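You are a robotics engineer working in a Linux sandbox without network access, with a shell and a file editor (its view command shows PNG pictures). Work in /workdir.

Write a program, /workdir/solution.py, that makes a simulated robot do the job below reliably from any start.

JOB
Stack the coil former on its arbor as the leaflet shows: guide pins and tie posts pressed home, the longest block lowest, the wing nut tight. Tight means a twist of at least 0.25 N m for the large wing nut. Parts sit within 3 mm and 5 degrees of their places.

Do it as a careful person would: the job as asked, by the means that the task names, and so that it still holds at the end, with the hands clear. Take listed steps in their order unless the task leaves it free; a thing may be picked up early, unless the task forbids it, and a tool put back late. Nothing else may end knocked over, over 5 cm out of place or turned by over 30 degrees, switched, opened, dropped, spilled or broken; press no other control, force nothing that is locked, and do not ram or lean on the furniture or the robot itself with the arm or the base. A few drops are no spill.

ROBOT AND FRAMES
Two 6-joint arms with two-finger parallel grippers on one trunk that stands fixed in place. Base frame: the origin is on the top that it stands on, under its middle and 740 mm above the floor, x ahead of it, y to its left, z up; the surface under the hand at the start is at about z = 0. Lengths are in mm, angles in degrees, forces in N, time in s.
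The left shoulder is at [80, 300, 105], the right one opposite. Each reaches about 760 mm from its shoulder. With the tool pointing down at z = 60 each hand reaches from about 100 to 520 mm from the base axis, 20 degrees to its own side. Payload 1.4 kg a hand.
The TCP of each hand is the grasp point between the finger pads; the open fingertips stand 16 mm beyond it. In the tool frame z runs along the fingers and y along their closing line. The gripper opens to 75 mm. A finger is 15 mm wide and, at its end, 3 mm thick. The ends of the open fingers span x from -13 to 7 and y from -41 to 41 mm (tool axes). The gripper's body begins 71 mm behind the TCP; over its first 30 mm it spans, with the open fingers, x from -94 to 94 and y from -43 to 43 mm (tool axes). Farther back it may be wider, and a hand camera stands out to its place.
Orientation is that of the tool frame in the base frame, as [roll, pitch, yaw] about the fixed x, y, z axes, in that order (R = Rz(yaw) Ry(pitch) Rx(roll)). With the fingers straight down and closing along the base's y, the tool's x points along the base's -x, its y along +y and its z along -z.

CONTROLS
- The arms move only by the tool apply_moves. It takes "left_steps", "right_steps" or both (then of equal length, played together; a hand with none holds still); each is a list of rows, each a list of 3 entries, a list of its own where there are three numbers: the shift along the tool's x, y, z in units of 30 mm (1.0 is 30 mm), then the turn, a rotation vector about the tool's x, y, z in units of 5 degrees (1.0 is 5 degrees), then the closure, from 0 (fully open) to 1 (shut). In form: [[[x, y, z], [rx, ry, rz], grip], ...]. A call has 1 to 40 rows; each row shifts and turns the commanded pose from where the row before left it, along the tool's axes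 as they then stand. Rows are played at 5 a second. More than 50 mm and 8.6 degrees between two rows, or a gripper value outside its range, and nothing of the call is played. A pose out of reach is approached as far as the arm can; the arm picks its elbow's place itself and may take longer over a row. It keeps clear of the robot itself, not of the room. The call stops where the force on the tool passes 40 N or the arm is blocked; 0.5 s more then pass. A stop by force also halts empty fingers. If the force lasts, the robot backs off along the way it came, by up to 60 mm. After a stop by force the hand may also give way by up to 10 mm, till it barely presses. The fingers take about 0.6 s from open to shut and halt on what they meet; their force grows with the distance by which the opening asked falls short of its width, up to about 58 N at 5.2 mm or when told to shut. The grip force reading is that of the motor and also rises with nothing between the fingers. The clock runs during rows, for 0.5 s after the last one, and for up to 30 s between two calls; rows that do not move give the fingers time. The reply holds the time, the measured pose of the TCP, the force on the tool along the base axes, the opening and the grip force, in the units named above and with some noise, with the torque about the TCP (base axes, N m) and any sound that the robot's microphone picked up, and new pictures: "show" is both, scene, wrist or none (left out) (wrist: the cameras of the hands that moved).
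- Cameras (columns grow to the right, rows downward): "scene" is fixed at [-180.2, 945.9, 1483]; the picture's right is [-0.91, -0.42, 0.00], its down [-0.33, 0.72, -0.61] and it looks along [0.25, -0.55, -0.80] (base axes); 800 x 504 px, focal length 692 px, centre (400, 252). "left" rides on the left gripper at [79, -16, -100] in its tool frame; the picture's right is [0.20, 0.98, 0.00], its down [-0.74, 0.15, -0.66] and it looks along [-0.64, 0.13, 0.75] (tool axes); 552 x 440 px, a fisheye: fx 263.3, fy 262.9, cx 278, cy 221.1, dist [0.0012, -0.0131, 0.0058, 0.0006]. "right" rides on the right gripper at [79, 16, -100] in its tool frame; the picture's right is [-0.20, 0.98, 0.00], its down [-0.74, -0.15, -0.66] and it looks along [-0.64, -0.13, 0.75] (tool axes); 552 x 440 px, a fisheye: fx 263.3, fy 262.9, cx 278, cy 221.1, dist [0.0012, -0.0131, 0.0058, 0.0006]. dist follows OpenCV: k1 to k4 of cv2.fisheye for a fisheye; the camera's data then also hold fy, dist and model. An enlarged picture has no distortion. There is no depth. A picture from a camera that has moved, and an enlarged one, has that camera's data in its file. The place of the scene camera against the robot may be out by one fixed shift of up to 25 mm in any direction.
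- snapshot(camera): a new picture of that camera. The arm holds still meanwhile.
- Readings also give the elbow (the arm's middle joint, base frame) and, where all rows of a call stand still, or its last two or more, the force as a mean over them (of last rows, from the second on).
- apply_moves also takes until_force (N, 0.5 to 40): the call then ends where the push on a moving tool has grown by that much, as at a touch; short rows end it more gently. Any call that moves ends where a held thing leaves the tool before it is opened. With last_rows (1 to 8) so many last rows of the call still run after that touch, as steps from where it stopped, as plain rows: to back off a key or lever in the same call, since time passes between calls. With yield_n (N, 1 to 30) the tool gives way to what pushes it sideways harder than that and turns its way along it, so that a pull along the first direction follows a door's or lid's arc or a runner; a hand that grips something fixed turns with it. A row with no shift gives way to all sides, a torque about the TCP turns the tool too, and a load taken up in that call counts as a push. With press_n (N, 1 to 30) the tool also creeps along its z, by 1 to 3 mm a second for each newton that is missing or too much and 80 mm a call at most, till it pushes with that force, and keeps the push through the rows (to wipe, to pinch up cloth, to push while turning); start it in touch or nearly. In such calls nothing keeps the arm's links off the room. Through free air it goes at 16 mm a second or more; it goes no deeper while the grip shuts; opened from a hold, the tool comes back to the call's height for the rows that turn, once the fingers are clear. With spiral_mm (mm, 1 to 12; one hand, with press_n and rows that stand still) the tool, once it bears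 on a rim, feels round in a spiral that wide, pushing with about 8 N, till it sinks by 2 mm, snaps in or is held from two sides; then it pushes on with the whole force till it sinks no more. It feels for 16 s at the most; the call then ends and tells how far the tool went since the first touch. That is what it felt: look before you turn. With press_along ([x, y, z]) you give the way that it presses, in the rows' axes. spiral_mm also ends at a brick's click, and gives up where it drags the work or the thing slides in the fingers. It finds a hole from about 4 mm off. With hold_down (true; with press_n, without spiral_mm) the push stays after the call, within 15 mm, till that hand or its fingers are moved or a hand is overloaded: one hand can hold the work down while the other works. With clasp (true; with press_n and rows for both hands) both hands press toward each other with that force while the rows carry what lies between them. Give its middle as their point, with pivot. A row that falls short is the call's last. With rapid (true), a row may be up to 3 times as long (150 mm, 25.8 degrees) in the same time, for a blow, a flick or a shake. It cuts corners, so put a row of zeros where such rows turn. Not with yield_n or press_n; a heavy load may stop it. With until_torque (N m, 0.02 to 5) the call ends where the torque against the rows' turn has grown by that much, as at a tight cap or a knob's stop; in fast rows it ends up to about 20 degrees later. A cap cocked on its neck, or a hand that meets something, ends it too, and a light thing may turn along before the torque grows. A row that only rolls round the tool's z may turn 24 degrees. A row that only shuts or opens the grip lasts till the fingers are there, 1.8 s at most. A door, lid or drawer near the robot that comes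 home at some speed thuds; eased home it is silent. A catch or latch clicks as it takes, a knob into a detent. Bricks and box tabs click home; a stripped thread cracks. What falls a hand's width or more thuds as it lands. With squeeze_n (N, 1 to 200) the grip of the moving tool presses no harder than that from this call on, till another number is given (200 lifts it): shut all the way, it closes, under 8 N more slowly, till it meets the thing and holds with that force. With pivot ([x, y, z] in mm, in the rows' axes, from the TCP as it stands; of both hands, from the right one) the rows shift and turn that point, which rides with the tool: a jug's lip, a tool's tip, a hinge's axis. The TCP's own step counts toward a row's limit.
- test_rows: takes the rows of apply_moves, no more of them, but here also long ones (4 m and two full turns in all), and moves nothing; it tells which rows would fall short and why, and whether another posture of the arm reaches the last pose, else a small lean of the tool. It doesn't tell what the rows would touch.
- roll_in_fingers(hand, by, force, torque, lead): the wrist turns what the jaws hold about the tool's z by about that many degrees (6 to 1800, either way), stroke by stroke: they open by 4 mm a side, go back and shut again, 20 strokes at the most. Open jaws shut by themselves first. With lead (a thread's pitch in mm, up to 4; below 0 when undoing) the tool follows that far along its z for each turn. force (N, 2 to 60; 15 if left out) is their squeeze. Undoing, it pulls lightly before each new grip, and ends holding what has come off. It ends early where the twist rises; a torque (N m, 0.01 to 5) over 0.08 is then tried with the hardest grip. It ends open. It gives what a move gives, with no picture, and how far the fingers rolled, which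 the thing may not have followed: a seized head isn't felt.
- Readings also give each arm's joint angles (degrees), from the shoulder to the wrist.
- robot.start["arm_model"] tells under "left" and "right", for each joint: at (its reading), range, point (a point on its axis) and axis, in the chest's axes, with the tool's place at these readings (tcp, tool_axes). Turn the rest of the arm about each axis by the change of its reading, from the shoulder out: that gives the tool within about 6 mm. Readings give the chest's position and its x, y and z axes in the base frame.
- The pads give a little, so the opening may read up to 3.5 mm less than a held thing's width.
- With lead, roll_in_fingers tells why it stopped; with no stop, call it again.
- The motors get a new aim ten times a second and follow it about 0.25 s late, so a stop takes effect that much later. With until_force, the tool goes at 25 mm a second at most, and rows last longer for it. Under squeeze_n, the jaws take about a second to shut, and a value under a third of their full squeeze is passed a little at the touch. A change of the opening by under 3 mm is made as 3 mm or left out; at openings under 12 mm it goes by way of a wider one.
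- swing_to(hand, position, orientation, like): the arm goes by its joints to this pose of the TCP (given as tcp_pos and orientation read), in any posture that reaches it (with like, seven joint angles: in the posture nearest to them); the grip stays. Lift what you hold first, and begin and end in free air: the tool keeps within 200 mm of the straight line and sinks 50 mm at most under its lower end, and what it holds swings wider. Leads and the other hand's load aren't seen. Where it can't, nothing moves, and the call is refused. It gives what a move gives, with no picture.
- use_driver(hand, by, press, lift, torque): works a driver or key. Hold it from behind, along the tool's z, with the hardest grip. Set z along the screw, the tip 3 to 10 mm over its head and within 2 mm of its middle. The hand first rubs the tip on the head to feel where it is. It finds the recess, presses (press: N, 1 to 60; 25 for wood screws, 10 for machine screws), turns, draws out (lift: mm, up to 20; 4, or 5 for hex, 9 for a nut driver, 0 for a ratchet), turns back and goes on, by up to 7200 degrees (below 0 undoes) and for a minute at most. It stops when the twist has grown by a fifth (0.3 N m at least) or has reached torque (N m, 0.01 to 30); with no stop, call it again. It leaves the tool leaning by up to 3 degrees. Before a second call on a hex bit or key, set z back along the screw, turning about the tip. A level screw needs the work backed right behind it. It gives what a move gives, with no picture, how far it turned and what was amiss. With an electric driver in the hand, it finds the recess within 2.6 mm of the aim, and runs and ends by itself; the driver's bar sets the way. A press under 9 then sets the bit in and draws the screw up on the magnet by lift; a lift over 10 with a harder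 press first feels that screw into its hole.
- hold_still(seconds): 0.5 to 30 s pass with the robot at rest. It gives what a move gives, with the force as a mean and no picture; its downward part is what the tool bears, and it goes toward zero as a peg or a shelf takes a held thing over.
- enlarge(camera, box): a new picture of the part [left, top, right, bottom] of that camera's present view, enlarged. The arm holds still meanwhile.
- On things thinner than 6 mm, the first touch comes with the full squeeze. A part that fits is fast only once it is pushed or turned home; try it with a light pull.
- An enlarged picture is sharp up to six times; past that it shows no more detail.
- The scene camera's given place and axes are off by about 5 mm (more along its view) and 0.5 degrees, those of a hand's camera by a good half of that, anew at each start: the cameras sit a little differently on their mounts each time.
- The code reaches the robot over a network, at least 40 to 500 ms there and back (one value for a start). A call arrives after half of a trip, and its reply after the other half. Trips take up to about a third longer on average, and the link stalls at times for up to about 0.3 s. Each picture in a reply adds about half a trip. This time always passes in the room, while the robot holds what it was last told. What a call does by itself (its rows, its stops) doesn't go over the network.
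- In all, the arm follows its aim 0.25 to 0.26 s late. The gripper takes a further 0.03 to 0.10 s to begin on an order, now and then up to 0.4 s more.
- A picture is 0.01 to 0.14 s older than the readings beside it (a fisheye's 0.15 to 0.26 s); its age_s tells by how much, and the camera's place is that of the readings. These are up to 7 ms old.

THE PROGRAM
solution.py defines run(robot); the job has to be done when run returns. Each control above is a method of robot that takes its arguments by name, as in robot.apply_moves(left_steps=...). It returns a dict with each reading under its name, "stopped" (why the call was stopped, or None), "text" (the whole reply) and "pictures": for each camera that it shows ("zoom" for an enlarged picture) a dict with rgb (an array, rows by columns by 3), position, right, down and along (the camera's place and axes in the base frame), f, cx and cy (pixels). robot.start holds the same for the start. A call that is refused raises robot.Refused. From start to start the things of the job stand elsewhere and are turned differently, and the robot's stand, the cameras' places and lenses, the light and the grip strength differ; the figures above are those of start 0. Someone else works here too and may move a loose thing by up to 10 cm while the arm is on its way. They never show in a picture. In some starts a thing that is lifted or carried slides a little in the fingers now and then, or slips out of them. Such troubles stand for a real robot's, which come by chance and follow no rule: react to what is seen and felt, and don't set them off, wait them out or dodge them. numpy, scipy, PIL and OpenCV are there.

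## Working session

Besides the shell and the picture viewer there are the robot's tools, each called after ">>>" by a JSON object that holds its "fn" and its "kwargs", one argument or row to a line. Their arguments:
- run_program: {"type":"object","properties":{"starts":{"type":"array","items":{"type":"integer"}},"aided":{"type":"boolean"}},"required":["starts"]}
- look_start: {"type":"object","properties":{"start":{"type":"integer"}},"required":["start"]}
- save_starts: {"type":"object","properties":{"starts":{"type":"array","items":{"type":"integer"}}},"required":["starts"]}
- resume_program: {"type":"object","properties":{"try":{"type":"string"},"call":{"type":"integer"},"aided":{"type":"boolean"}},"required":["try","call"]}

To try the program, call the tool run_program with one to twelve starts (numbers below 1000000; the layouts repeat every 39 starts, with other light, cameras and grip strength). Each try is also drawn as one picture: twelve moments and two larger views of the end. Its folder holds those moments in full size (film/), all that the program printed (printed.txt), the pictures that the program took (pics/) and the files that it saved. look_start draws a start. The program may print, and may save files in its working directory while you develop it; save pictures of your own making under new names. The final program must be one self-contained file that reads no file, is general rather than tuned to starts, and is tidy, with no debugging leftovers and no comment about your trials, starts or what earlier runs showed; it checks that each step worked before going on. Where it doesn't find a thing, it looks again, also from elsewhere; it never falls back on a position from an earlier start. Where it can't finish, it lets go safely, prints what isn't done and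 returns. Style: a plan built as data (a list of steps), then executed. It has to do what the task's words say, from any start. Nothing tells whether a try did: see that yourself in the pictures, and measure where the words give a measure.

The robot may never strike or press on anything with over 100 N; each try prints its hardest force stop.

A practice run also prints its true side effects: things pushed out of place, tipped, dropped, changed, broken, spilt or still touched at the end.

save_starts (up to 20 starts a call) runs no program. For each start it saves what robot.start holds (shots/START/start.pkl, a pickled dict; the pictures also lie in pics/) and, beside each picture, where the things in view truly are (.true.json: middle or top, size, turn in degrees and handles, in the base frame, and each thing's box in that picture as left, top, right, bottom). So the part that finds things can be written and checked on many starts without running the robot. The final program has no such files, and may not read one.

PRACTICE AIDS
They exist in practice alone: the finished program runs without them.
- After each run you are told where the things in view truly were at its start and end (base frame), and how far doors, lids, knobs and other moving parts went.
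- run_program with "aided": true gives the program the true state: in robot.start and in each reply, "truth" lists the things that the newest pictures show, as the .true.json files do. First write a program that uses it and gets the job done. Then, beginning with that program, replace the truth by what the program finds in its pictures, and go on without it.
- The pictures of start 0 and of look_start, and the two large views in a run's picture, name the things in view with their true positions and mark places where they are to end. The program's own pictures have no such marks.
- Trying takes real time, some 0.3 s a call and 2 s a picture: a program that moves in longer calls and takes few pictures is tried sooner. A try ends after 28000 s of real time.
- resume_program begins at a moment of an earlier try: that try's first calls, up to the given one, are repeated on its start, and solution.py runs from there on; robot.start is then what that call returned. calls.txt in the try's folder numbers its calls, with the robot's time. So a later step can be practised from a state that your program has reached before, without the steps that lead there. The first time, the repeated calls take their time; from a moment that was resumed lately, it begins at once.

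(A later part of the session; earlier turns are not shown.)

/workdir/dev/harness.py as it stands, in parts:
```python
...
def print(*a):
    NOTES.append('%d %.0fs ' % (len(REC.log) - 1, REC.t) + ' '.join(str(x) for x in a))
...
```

```bash
cd /workdir && awk '$1>=670' runs/024_start191/notes.txt | cut -c1-140 | awk 'NR<26 || NR>52'; head -5 runs/024_start189/calls.txt | cut -c1-200;  tail -12 runs/024_start189/calls.txt | cut -c1-200
```

```text
671 1411s   again 0.87 [ 2.5  1.  -1.7  1.3 -0.3 -0. ]
677 1424s   load 0.75 [ 0.3  0.5 -1.9  0.9  0.4 -1.7] w 24.0
677 1424s placing 12 low 108.0
682 1438s   load 0.53 [ 1.7  1.8 -1.  -0.2  1.6 -0.1] w 24.0 at [ -0.8   0.8 145.1  -1.3   0.5  -0.1] F -1.55
686 1445s   load 0.55 [-0.5  0.4  0.3  0.2 -0.5 -0.1] w 24.0 at [ -0.2   1.1 123.7   0.3   0.4   0.1] F -0.9
689 1450s   load 0.61 [-0.4  0.9  0.9 -0.1 -0.1  0.4] w 23.8 at [ -0.1   0.5 109.9   0.3  -0.   -0.5] F -0.03
695 1459s   seated 0.55 [  0.7   1.1 103.    0.1   2.3 178.8]
695 1459s Setback: the wing nut sits too high.
708 1492s   seated 0.38 False
930 2233s Setback: no wing nut lies where it can be gripped.
937 2255s   seated 0.66 [ 1.  -1.1 97.  -0.2 -0.3 13.4]
937 2255s MARK 16
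942 2269s   seated 0.71 [-0.1  0.8 98.7  0.3 -0.6 13.8]
945 2279s   torque [-0.02  0.14  0.04] yaw 80.4 w 49.0 F [-1. -2. -0.]
948 2285s   seated 0.72 [  0.3   0.2  98.3   0.2   0.2 169.9]
950 2294s   torque [-0.04  0.13  0.09] yaw 80.5 w 18.7 F [-0. -2. -0.]
953 2301s   seated 0.73 [ 0.   1.  96.9 -0.   0.3 79.5]
955 2310s   torque [-0.08  0.12  0.04] yaw 80.8 w 49.0 F [-1. -2.  0.]
959 2318s   seated 0.7 [  0.3   0.7  98.   -0.2   0.3 171.2]
961 2327s   torque [-0.06  0.09  0.06] yaw 80.4 w 18.7 F [-0. -2.  0.]
964 2333s   seated 0.73 [-0.   1.  96.5 -0.1  0.1 81.3]
966 2341s   torque [0.1  0.14 0.05] yaw 80.4 w 49.0 F [-1. -2. -0.]
969 2348s   seated 0.51 [  0.3   0.7  97.1   1.6   1.5 167.7]
971 2357s   torque [-0.06  0.1   0.04] yaw 80.6 w 18.7 F [-1. -2.  0.]
974 2364s   seated 0.71 [ 0.1  0.6 95.7 -0.2  0.2 82.8]
1056 2599s   seated 0.67 [-0.3  0.6 91.8 -0.2  0.1 80.3]
1058 2608s   torque [0.   0.11 0.09] yaw 80.7 w 49.0 F [-1. -2. -1.]
1062 2616s   seated 0.7 [ -0.6  -0.9  90.7  -0.6   0.4 170.8]
1065 2631s   torque [-0.06  0.1   0.05] yaw 81.0 w 18.7 F [-1. -2.  0.]
1069 2639s   seated 0.67 [ 0.1  0.5 91.  -0.4  0.1 82.8]
1072 2654s   torque [0.04 0.1  0.06] yaw 80.8 w 49.0 F [-1. -2.  0.]
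1076 2662s   seated 0.68 [ -0.7  -0.7  89.9  -0.3   0.1 174. ]
1080 2679s   torque [-0.1   0.11  0.06] yaw 80.8 w 18.7 F [-1. -2. -0.]
1084 2687s   seated 0.69 [-0.7  0.3 90.1  0.1  0.1 80.6]
1087 2702s   torque [0.14 0.11 0.38] yaw 81.5 w 49.0 F [-0. -3. -1.]
1091 2710s   seated 0.74 [ -0.3  -0.3  89.5  -0.2   0.1 173.3]
1094 2727s   torque [0.37 0.47 0.86] yaw 83.5 w 17.9 F [ 1. -5.  0.]
1097 2734s The coil former is stacked and its nut is tight.
1 0.8 s swing_to
2 1.7 s swing_to
3 4.5 s apply_moves
4 7.7 s apply_moves
5 7.8 s snapshot
2003 4309.5 s apply_moves
2004 4310.9 s apply_moves
2005 4312.4 s apply_moves
2006 4313.8 s apply_moves
2007 4315.6 s apply_moves
2008 4319.8 s apply_moves
2009 4319.9 s enlarge
2010 4324.2 s apply_moves
2011 4326.0 s apply_moves
2012 4329.4 s apply_moves
2013 4331.2 s apply_moves
2014 4332.6 s apply_moves
```

```bash
cd /workdir && cat > dev/wall.py <<'EOF'
import os,sys,glob
for run in sys.argv[1:]:
    F=sorted(glob.glob(f'/workdir/runs/{run}/state_*.pkl'),key=os.path.getmtime);t0=os.path.getmtime(F[0])
    print(run[-3:],' '.join(f"{f.split('_')[-1][:-4]}:{os.path.getmtime(f)-t0:.0f}" for f in F))
EOF
python3 dev/wall.py 024_start{188,189,191,192,194}; awk '$1>=940 && $1<=965' runs/024_start191/calls.txt | tr '\n' ';'; echo; python3 - <<'EOF'
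L=[l.split() for l in open('/workdir/runs/024_start189/calls.txt')]
s='';p=0
for l in L[620:1330]:
    t=float(l[1]);c={'apply_moves':'','enlarge':'E','snapshot':'S','swing_to':'W'}[l[3]]
    s+=(f'\n{l[0]}@{t:.0f}: ' if int(l[0])%100==0 else '')+(c if c else f'{t-p:.0f}' if t-p<9.5 else f'({t-p:.0f})');p=t
print(s)
EOF
```

```text
188 0:0 1:91 c:173 2:207 3:385 4:493 5:717 6:920 7:1290 8:1649 9:2053 10:2562 11:3031 12:3553 13:4029 14:4945
189 0:0 1:105 c:208 2:284 3:405 4:563 5:1034 6:1257 7:1984 8:2585 9:3399 10:4066 11:5009 12:5425 13:6024 14:6615 15:7670 16:7924
191 0:0 1:119 c:225 2:226 3:407 4:596 5:848 6:984 7:1207 8:1439 9:2183 10:2425 11:2907 12:3414 13:4085 14:5182 15:6037 16:7088
192 0:0 1:85 c:178 2:231 3:403 4:519 5:783 6:995 7:1341 8:1656 9:2061 10:2263 11:2857 12:3580 13:3804 14:4408
194 0:0 1:120 c:238 2:512 3:874 4:1046 5:1308 6:1730 7:1895 8:2268 9:2456 10:2865 11:3362
940 2267.1 s apply_moves;941 2269.4 s apply_moves;942 2269.8 s enlarge;943 2274.2 s apply_moves;944 2276.0 s apply_moves;945 2278.7 s apply_moves;946 2280.6 s apply_moves;947 2284.8 s apply_moves;948 2285.2 s enlarge;949 2287.9 s apply_moves;950 2294.5 s apply_moves;951 2296.6 s apply_moves;952 2300.8 s apply_moves;953 2301.2 s enlarge;954 2303.7 s apply_moves;955 2310.4 s apply_moves;956 2311.9 s apply_moves;957 2313.7 s apply_moves;958 2318.1 s apply_moves;959 2318.4 s enlarge;960 2321.2 s apply_moves;961 2326.6 s apply_moves;962 2328.6 s apply_moves;963 2332.9 s apply_moves;964 2333.2 s enlarge;965 2335.8 s apply_moves;
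(1216)2EE21221221223EE524E22222E514EE22EE4EE(10)12EE(10)11EE22EE3EE91EE32221221223EE524E22
700@1364: 22E514EE22EE2EE22EE3EE92EE2223EE714E22222422122E23E22222E524EE32EE4EE(10)11EE(10)11EE22EE3EE223EE624E22222
800@1544: E613EE22EE2EE91EE22223624E22222622122E35E22222E924EE32EE3EE912EE911EE22EE2EE91EE22223123523E3222W123
900@1747: 3SE57E32222E826EE32EE3EE323EE251624EE71232E325124E25111124E35121124E2524E35111124E52224E4221124E4222
1000@1975: 4E2262124E25124E251124E25124E26124E36124E25124E25124E25124E25124E226124E25124E25124E25124E25224E2522
1100@2222: 4E25124E32524E422124E25124E25124E293124E293124E2(10)3224E2(12)3124E424124E424124E424124E424124E424124E4241
1200@2483: 24E424124262E424124E424124E424124E424124E424124E424124E424124E424224E424124E424124E424124E424124E424
1300@2727: 24E424124E424124E42424E42424E42
```

View /workdir/runs/024_start189/film.png

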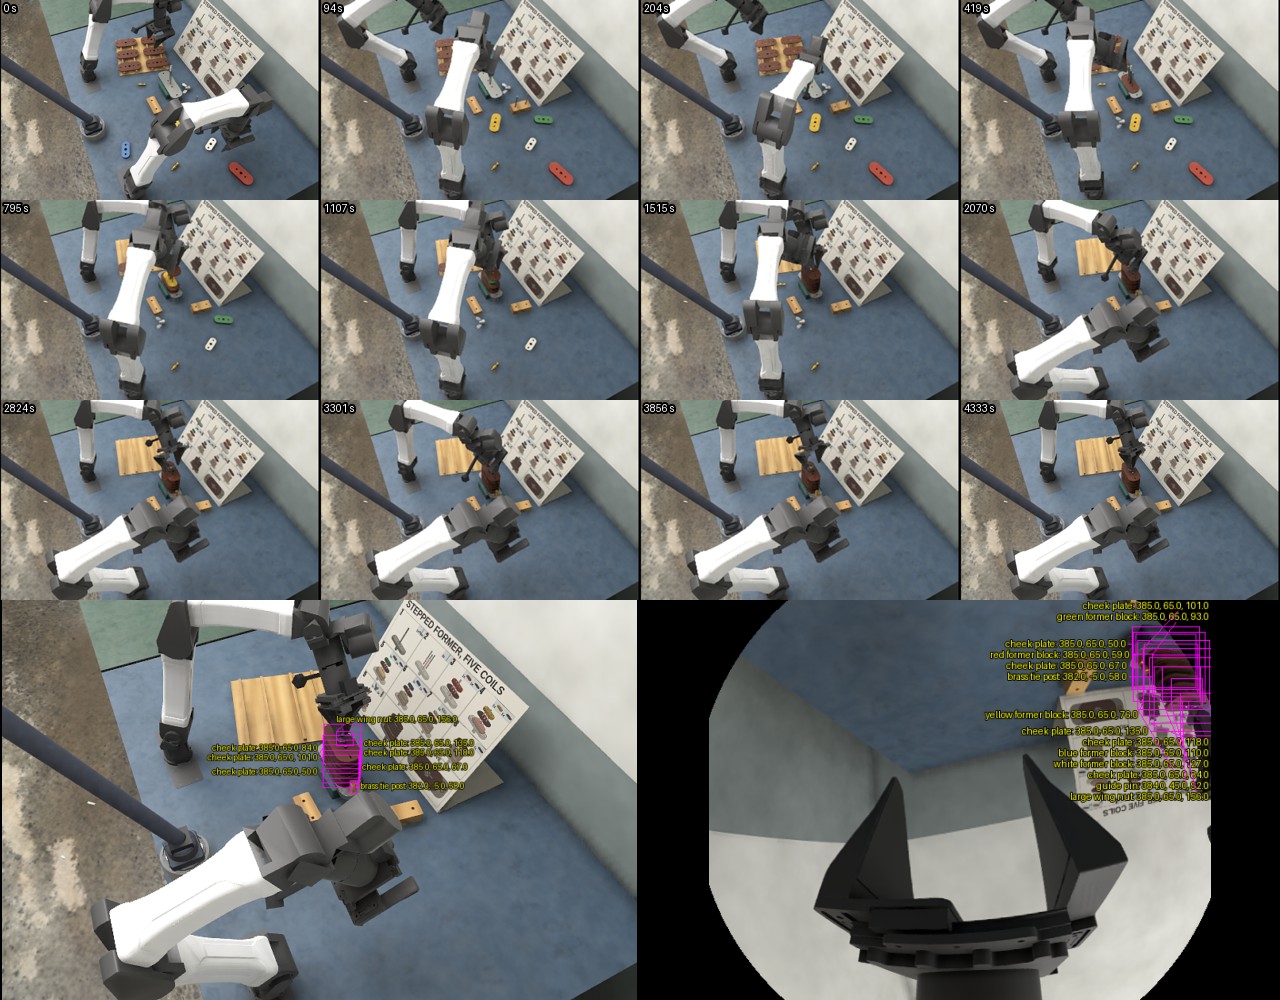

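```bash
cd /workdir; ls; wc -l src/*.py dev/*.py
```

```text
__pycache__
dev
pics
runs
shots
solution.py
src
src_021
src_023
start0
tmp
    98 src/10_geometry.py
   117 src/20_shapes.py
   127 src/30_kinematics.py
   170 src/40_hand.py
   232 src/50_vision.py
   114 src/55_things.py
   139 src/60_space.py
    76 src/65_search.py
   236 src/70_world.py
   121 src/75_grasps.py
   249 src/80_handling.py
   243 src/85_steps.py
    58 src/90_plan.py
    20 dev/c1.py
    68 dev/dbg.py
    21 dev/e1.py
    25 dev/e10.py
    50 dev/e2.py
    21 dev/e3.py
    27 dev/e4.py
    25 dev/e5.py
    23 dev/e6.py
    13 dev/e7.py
    18 dev/e8.py
    16 dev/e9.py
    19 dev/fake.py
    23 dev/grid.py
    33 dev/harness.py
    54 dev/kin.py
    32 dev/lag.py
    21 dev/lag2.py
   156 dev/lib.py
    20 dev/m1.py
    26 dev/m2.py
     8 dev/m3.py
    38 dev/m4.py
    27 dev/m5.py
    18 dev/m6.py
    17 dev/m7.py
     8 dev/oor.py
    16 dev/pics.py
    29 dev/pl.py
    17 dev/pl0.py
    16 dev/rs.py
    14 dev/sheet.py
     6 dev/show.py
     2 dev/sub.py
    10 dev/top.py
    24 dev/v1.py
    30 dev/v2.py
    15 dev/v3.py
     7 dev/v4.py
    48 dev/v5.py
    11 dev/v6.py
    63 dev/vis0.py
     4 dev/wall.py
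    58 dev/xarm.py
  3177 total
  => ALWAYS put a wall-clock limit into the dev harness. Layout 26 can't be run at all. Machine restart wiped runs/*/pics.
```

```bash
cd /workdir; cat src/10_geometry.py src/20_shapes.py src/30_kinematics.py
```

```text
"""Stack the coil former on its arbor as the leaflet shows.

The hand cameras find every part by colour and fit its known shape to the edges in the picture.  Sightings of
the arbor correct the arms' readings as the work goes on.  Grips and paths are searched in a model of the table,
and each step of PLAN is checked by sight before the next begins.

Lengths are in mm, angles in degrees, forces in N.  A pose is a 4 x 4 matrix; most helpers take stacks of them.
"""
import contextlib
import functools
import itertools
import math
import re
from dataclasses import dataclass, field, replace

import cv2
import numpy as np
from scipy.sparse.csgraph import dijkstra
from scipy.spatial import ConvexHull
from scipy.spatial.distance import cdist
from scipy.spatial.transform import Rotation

# ---------------------------------------------------------------------------------------------------- geometry

RAD = math.pi / 180
X, Y, Z = 0, 1, 2
inverse = np.linalg.inv


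class Setback(Exception):
    """An attempt did not work; the message tells why."""


def norm(vectors):
    return np.linalg.norm(vectors, axis=-1)


def unit(vectors):
    return vectors / (norm(vectors)[..., None] + 1e-12)


def grid(*values):
    """All combinations of the values, as one flat array for each of them."""
    return [axis.ravel() for axis in np.meshgrid(*values, indexing="ij")]


def shift(x=0.0, y=0.0, z=0.0):
    offset = np.stack(np.broadcast_arrays(x, y, z), -1)
    pose = np.zeros(offset.shape[:-1] + (4, 4)) + np.eye(4)
    pose[..., :3, 3] = offset
    return pose


def turn(axis, degrees):
    angle = np.asarray(degrees, float) * RAD
    pose = np.zeros(angle.shape + (4, 4)) + np.eye(4)
    i, j = (axis + 1) % 3, (axis + 2) % 3
    pose[..., i, i] = pose[..., j, j] = np.cos(angle)
    pose[..., j, i], pose[..., i, j] = np.sin(angle), -np.sin(angle)
    return pose


def twist(motion):
    """The pose for a shift and a rotation vector, six numbers in all."""
    motion = np.asarray(motion, float)
    pose = shift(*np.moveaxis(motion[..., :3], -1, 0))
    rotation = Rotation.from_rotvec(motion[..., 3:].reshape(-1, 3), degrees=True)
    pose[..., :3, :3] = rotation.as_matrix().reshape(pose.shape[:-2] + (3, 3))
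    return pose


def untwist(pose):
    vector = Rotation.from_matrix(pose[..., :3, :3].reshape(-1, 3, 3)).as_rotvec(degrees=True)
    return np.concatenate([where(pose), vector.reshape(pose.shape[:-2] + (3,))], -1)


def where(pose):
    return pose[..., :3, 3]


def carry(pose, points):
    return np.asarray(points, float) @ pose[:3, :3].T + pose[:3, 3]


def yaw_of(pose, axis=X):
    return np.degrees(np.arctan2(pose[..., 1, axis], pose[..., 0, axis]))


def between(start, end, fractions):
    """Poses on the straight way from one pose to another."""
    return start @ twist(np.outer(fractions, untwist(inverse(start) @ end)))


def tool_pose(heading, lean, roll=0.0):
    """Fingers down, camera looking along the heading; a lean swings the fingers ahead and lowers the camera."""
    return turn(Z, heading) @ turn(Y, 180 - np.asarray(lean, float)) @ turn(X, roll)


# ------------------------------------------------------------------------------------------------------ shapes

def box(xs, ys, zs):
    return np.column_stack(grid(xs, ys, zs)).astype(float)


def slab(length, width, radius, low, high):
    """The corners of a plate with rounded ends."""
    angles = np.linspace(0, 90, 9) * RAD
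    quarter = np.column_stack([length / 2 - radius * (1 - np.cos(angles)), width / 2 - radius * (1 - np.sin(angles))])
    return np.array([[sx * x, sy * y, z] for x, y in quarter for sx in (1, -1) for sy in (1, -1) for z in (low, high)])


def lathe(*profile):
    """The corners of a turned piece, from (radius, height) pairs."""
    angles = np.arange(0, 360, 15) * RAD
    return np.array([[r * math.cos(a), r * math.sin(a), z] for r, z in profile for a in angles])


class Shape:
    """A body of convex pieces, with samples of its edges (to see it) and of its surface (to avoid it).

    An edge sample holds a point, the edge's direction and the normals of the two faces that meet there.
    Holes are given as (x, z, diameter) of their rims, which lie in the top or the bottom of the first piece.
    """

    def __init__(self, pieces, holes=(), step=3.0, spacing=5.0):
        self.hulls = [ConvexHull(corners) for corners in pieces]
        planes = [np.unique(hull.equations.round(4), axis=0) for hull in self.hulls]
        self.planes = np.vstack(planes)
        self.firsts = np.cumsum([0] + [len(p) for p in planes[:-1]])
        self.corners = np.vstack([hull.points[hull.vertices] for hull in self.hulls])
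        self.middle = (self.corners.min(0) + self.corners.max(0)) / 2
        self.radius = norm(self.corners - self.middle).max()
        self.holes, self.step, self.spacing = holes, step, spacing

    def edges(self):
        samples = []
        for hull in self.hulls:
            normals = hull.equations[:, :3]
            for i, k in np.ndindex(hull.neighbors.shape):
                j = hull.neighbors[i, k]
                if i < j and normals[i] @ normals[j] < 0.9999:
                    a, b = hull.points[np.delete(hull.simplices[i], k)]
                    count = math.ceil(norm(b - a) / self.step)
                    samples += [[a + (b - a) * (n + 0.5) / count, unit(b - a), normals[i], normals[j]]
                                for n in range(count)]
        points, _, first, second = np.swapaxes(samples, 0, 1)
        seam = (self.distance(points + first) < 0.42) | (self.distance(points + second) < 0.42)
        samples = list(np.array(samples)[~seam])
        for x, z, diameter in self.holes:
            face = [0, 0, 1 if z >= self.hulls[0].max_bound[Z] else -1]
            for rim in turn(Z, np.arange(0, 360, 22.5)):
                samples.append([rim[:3, X] * diameter / 2 + [x, 0, z], rim[:3, Y], face, face])
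        return np.array(samples, float)

    def cloud(self):
        points = [self.corners, self.edges[:, 0]]
        random = np.random.default_rng(0)
        for hull in self.hulls:
            for a, b, c in hull.points[hull.simplices]:
                count = int(4 * norm(np.cross(b - a, c - a)) / self.spacing ** 2)
                points.append(random.dirichlet((1, 1, 1), count) @ [a, b, c])
        points = np.vstack(points)
        return points[np.unique(np.floor(points / self.spacing), axis=0, return_index=True)[1]]

    def distance(self, points):
        """How far each point lies outside the body, at least."""
        heights = self.planes[:, :3] @ points.T + self.planes[:, 3:]
        return np.maximum.reduceat(heights, self.firsts).min(0)

    def hides(self, eye, points, grow=0.0):
        """Which points lie behind the body, grown by so much, as seen from the eye."""
        at_eye = (self.planes[:, :3] @ eye + self.planes[:, 3] - grow)[:, None]
        at_point = self.planes[:, :3] @ points.T + self.planes[:, 3:] - grow
        crossing = at_eye / (at_eye - at_point + 1e-9)
        enter = np.where(at_eye > 0, np.where(at_point > 0, 2, crossing), 0)
        leave = np.where((at_eye <= 0) & (at_point > 0), crossing, 1)
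        return (np.maximum.reduceat(enter, self.firsts) < np.minimum.reduceat(leave, self.firsts)).any(0)

    def outline(self, eye):
        """The edge samples that face the eye: silhouettes, creases and rims of holes."""
        points, _, first, second = self.edges.swapaxes(0, 1)
        sight = unit(eye - points)
        facing = np.stack([(first * sight).sum(1), (second * sight).sum(1)])
        bend = (first * second).sum(1)
        silhouette = (facing[0] > 0) != (facing[1] > 0)
        crease = (facing.min(0) > 0) & (bend < 0.85)
        rim = (facing[0] > 0.3) & (bend > 0.99999)
        edges = self.edges[silhouette | crease | rim]
        return edges[~self.hides(eye, edges[:, 0], -0.3)]


OPEN = 75.0
FINGER = [[(7, 16, 2.7), (-4, 16, 2.7), (-16.2, 2.2, 4), (-26.4, -13, 6), (8.6, -13, 6.7)],
          [(-26.4, -13, 6), (8.6, -13, 6.7), (-49, -45, 15), (9.2, -45, 19.3)],
          [(-49, -45, 15), (9.2, -45, 19.3), (9.5, -58, 25), (9.5, -71, 25), (-93, -71, 18), (-93, -56, 18)]]


def fingers(opening, count):
    """The outermost pieces of both fingers; FINGER gives each as (x, z, thickness) along its rim."""
    return [np.array([[x, side * (opening / 2 + out), z] for x, z, thick in rim for out in (0, thick)])
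            for rim in FINGER[:count] for side in (1, -1)]


@functools.lru_cache(maxsize=None)
def gripper(opening, side=0):
    """The gripper in the tool frame; for the left (1) or right (-1) hand with its camera."""
    pieces = fingers(opening, 3) + [box((-95, 11), (-44, 44), (-94, -71)), box((-73, -11), (-31, 31), (-170, -94))]
    if side:
        pieces += [box((72, 104), (-16 * side - 15, -16 * side + 15), (-119, -86)),
                   np.vstack([box((-11, -10), (-12, 12), (-134, -112)), box((80, 81), (-24, 24), (-124, -106))])]
    return Shape(pieces, step=8, spacing=10)


# -------------------------------------------------------------------------------------------------- kinematics

SHOULDER, UPPER_ARM, FOREARM, ELBOW_STEP, WRIST, HAND, TCP_STEP = 20.0, 264.0, 245.0, 60.0, 74.0, 165.7, 44.0
LOWEST = np.array([-148, -88, 22, -88, 12, -118.0])
HIGHEST = np.array([173, 118, 170, 88, 168, 118.0])
STIFFNESS = np.array([80, 80, 80, 10, 10, 10.0])                # N m per radian
FRICTION = np.array([0.5, 0.31, 0.83, 0.79, 0.8, 0.65])         # by so much a moving joint trails its aim
BACKLASH = np.array([0.17, 0.04, 0.03, 0.04, 0.10, 0.07])       # by so much more than its reading tells


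def arm_base(side):
    return np.array([60.0, 300.0 * side, 105.0])


def links(joints, side):
    """The frames after each of the six joints, and the tool's."""
    q = np.moveaxis(np.asarray(joints, float), -1, 0)
    steps = [shift(*arm_base(side)) @ turn(Z, -side * q[0]),
             shift(SHOULDER) @ turn(Y, q[1]),
             shift(z=UPPER_ARM) @ turn(Y, q[2]),
             shift(-ELBOW_STEP, 0, FOREARM) @ turn(Y, q[3]),
             shift(z=WRIST) @ turn(X, side * (90 - q[4])),
             shift(z=HAND) @ turn(Z, -side * q[5]),
             shift(TCP_STEP)]
    return np.stack(list(itertools.accumulate(steps, np.matmul)), -3)


def forward(joints, side):
    return links(joints, side)[..., -1, :, :]


def joint_axes(frames, side):
    axes = [(Z, -side), (Y, 1), (Y, 1), (Y, 1), (X, -side), (Z, -side)]
    return np.stack([sign * frames[..., n, :3, axis] for n, (axis, sign) in enumerate(axes)], -2)


def trailing(joints, side):
    """How far each aim lies past its joint after a move up, and after a move down; the shoulder's load adds to it."""
    shoulder, elbow, wrist = where(links(joints, side)[[1, 2, 4]])
    reach = norm((elbow + wrist - 2 * shoulder)[:2]) / 1000
    return np.outer([1, -1], FRICTION + [0, 2 * reach, 0, 0, 0, 0]) + [0, 0.04 - 0.6 * reach, -0.12, 0, 0, 0]


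def deflection(joints, side, force, point):
    """How far the aims must lie past the joints for this force at a point."""
    frames = links(joints, side)
    moments = np.cross(point - where(frames[:6]), force) / 1000
    return (moments * joint_axes(frames, side)).sum(1) / STIFFNESS / RAD


def backward(pose, side):
    """The joint angles for tool poses; not a number where they lie too far."""
    along = pose[..., :3, Z]
    x, y, z = np.moveaxis(where(pose) - HAND * along - TCP_STEP * pose[..., :3, X] - arm_base(side), -1, 0)
    swing = np.arctan2(y, x)
    ahead = along[..., X] * np.cos(swing) + along[..., Y] * np.sin(swing)
    aside = np.arcsin(np.clip(along[..., Y] * np.cos(swing) - along[..., X] * np.sin(swing), -1, 1))
    pitch = np.arctan2(ahead, along[..., Z]) % (2 * math.pi)
    out, up = np.hypot(x, y) - SHOULDER - WRIST * np.sin(pitch), z - WRIST * np.cos(pitch)
    lower = math.hypot(FOREARM, ELBOW_STEP)
    cosine = (out ** 2 + up ** 2 - UPPER_ARM ** 2 - lower ** 2) / (2 * UPPER_ARM * lower)
    bend = np.arccos(np.where(abs(cosine) <= 1, cosine, np.nan))
    shoulder = np.arctan2(out, up) - np.arctan2(lower * np.sin(bend), UPPER_ARM + lower * cosine)
    elbow = bend + math.atan2(ELBOW_STEP, FOREARM)
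    wrist = (pitch - shoulder - elbow + math.pi) % (2 * math.pi) - math.pi
    rest = inverse(turn(Z, swing / RAD) @ turn(Y, pitch / RAD) @ turn(X, -aside / RAD)) @ pose
    return np.stack([-side * swing, shoulder, elbow, wrist, math.pi / 2 + side * aside,
                     -side * yaw_of(rest) * RAD], -1) / RAD


def leeway(joints):
    """How many degrees the joint that is nearest to its limit has left."""
    return np.nan_to_num(np.minimum(joints - LOWEST, HIGHEST - joints).min(-1), nan=-99)


def arm_balls(joints, side):
    """Centres of balls of ARM_RADIUS that cover the arm from the upper arm's middle to the wrist."""
    frames = links(joints, side)
    elbow = where(frames[..., 2, :, :] @ shift(-ELBOW_STEP, 0, 50))
    bones = [where(frames[..., 1, :, :] @ shift(z=110)), where(frames[..., 2, :, :]), elbow,
             where(frames[..., 3, :, :]), where(frames[..., 4, :, :])]
    return np.stack([a + (b - a) * (n + 1) / count for a, b, count in zip(bones, bones[1:], (4, 2, 5, 2))
                     for n in range(count)], -2)


ARM_RADIUS = 48.0


class ArmModel:
    """Where the tool and its camera truly are at given readings.

    The errors are the joints' zero points, the shift of the arm's base, the camera's place on its mount and the
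    joints' sag under the hand's weight.
    """

    SPREAD = np.array([2.5] * 6 + [9.0] * 3 + [2.0, 2.0, 3.5] + [0.3] * 3 + [0.12] * 4)

    def __init__(self, side, mount):
        self.side, self.mount = side, mount
        self.errors = np.zeros(len(self.SPREAD))

    def true_joints(self, joints, errors):
        frames = links(joints, self.side)
        levers = where(frames[..., 5:6, :, :] @ shift(z=-100)) - where(frames[..., :6, :, :])
        loads = (np.cross(levers, [0, 0, -0.01]) * joint_axes(frames, self.side)).sum(-1)
        sag = np.insert(errors[..., 15:] * [0.3, 0.3, 2, 2], [0, 4], 0, axis=-1)
        return joints + errors[..., :6] + sag * loads

    def tool(self, joints, errors=None):
        errors = self.errors if errors is None else errors
        pose = forward(self.true_joints(joints, errors), self.side)
        pose[..., :3, 3] += errors[..., 6:9]
        return pose

    def lens(self, errors=None):
        """The camera in the tool frame."""
        return self.mount @ twist((self.errors if errors is None else errors)[..., 9:15])

    def camera(self, joints, errors=None):
        return self.tool(joints, errors) @ self.lens(errors)

    def joints(self, pose):
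        wanted = backward(shift(*-self.errors[6:9]) @ pose, self.side)
        guess = wanted - self.errors[:6]
        return guess + wanted - self.true_joints(guess, self.errors)
```

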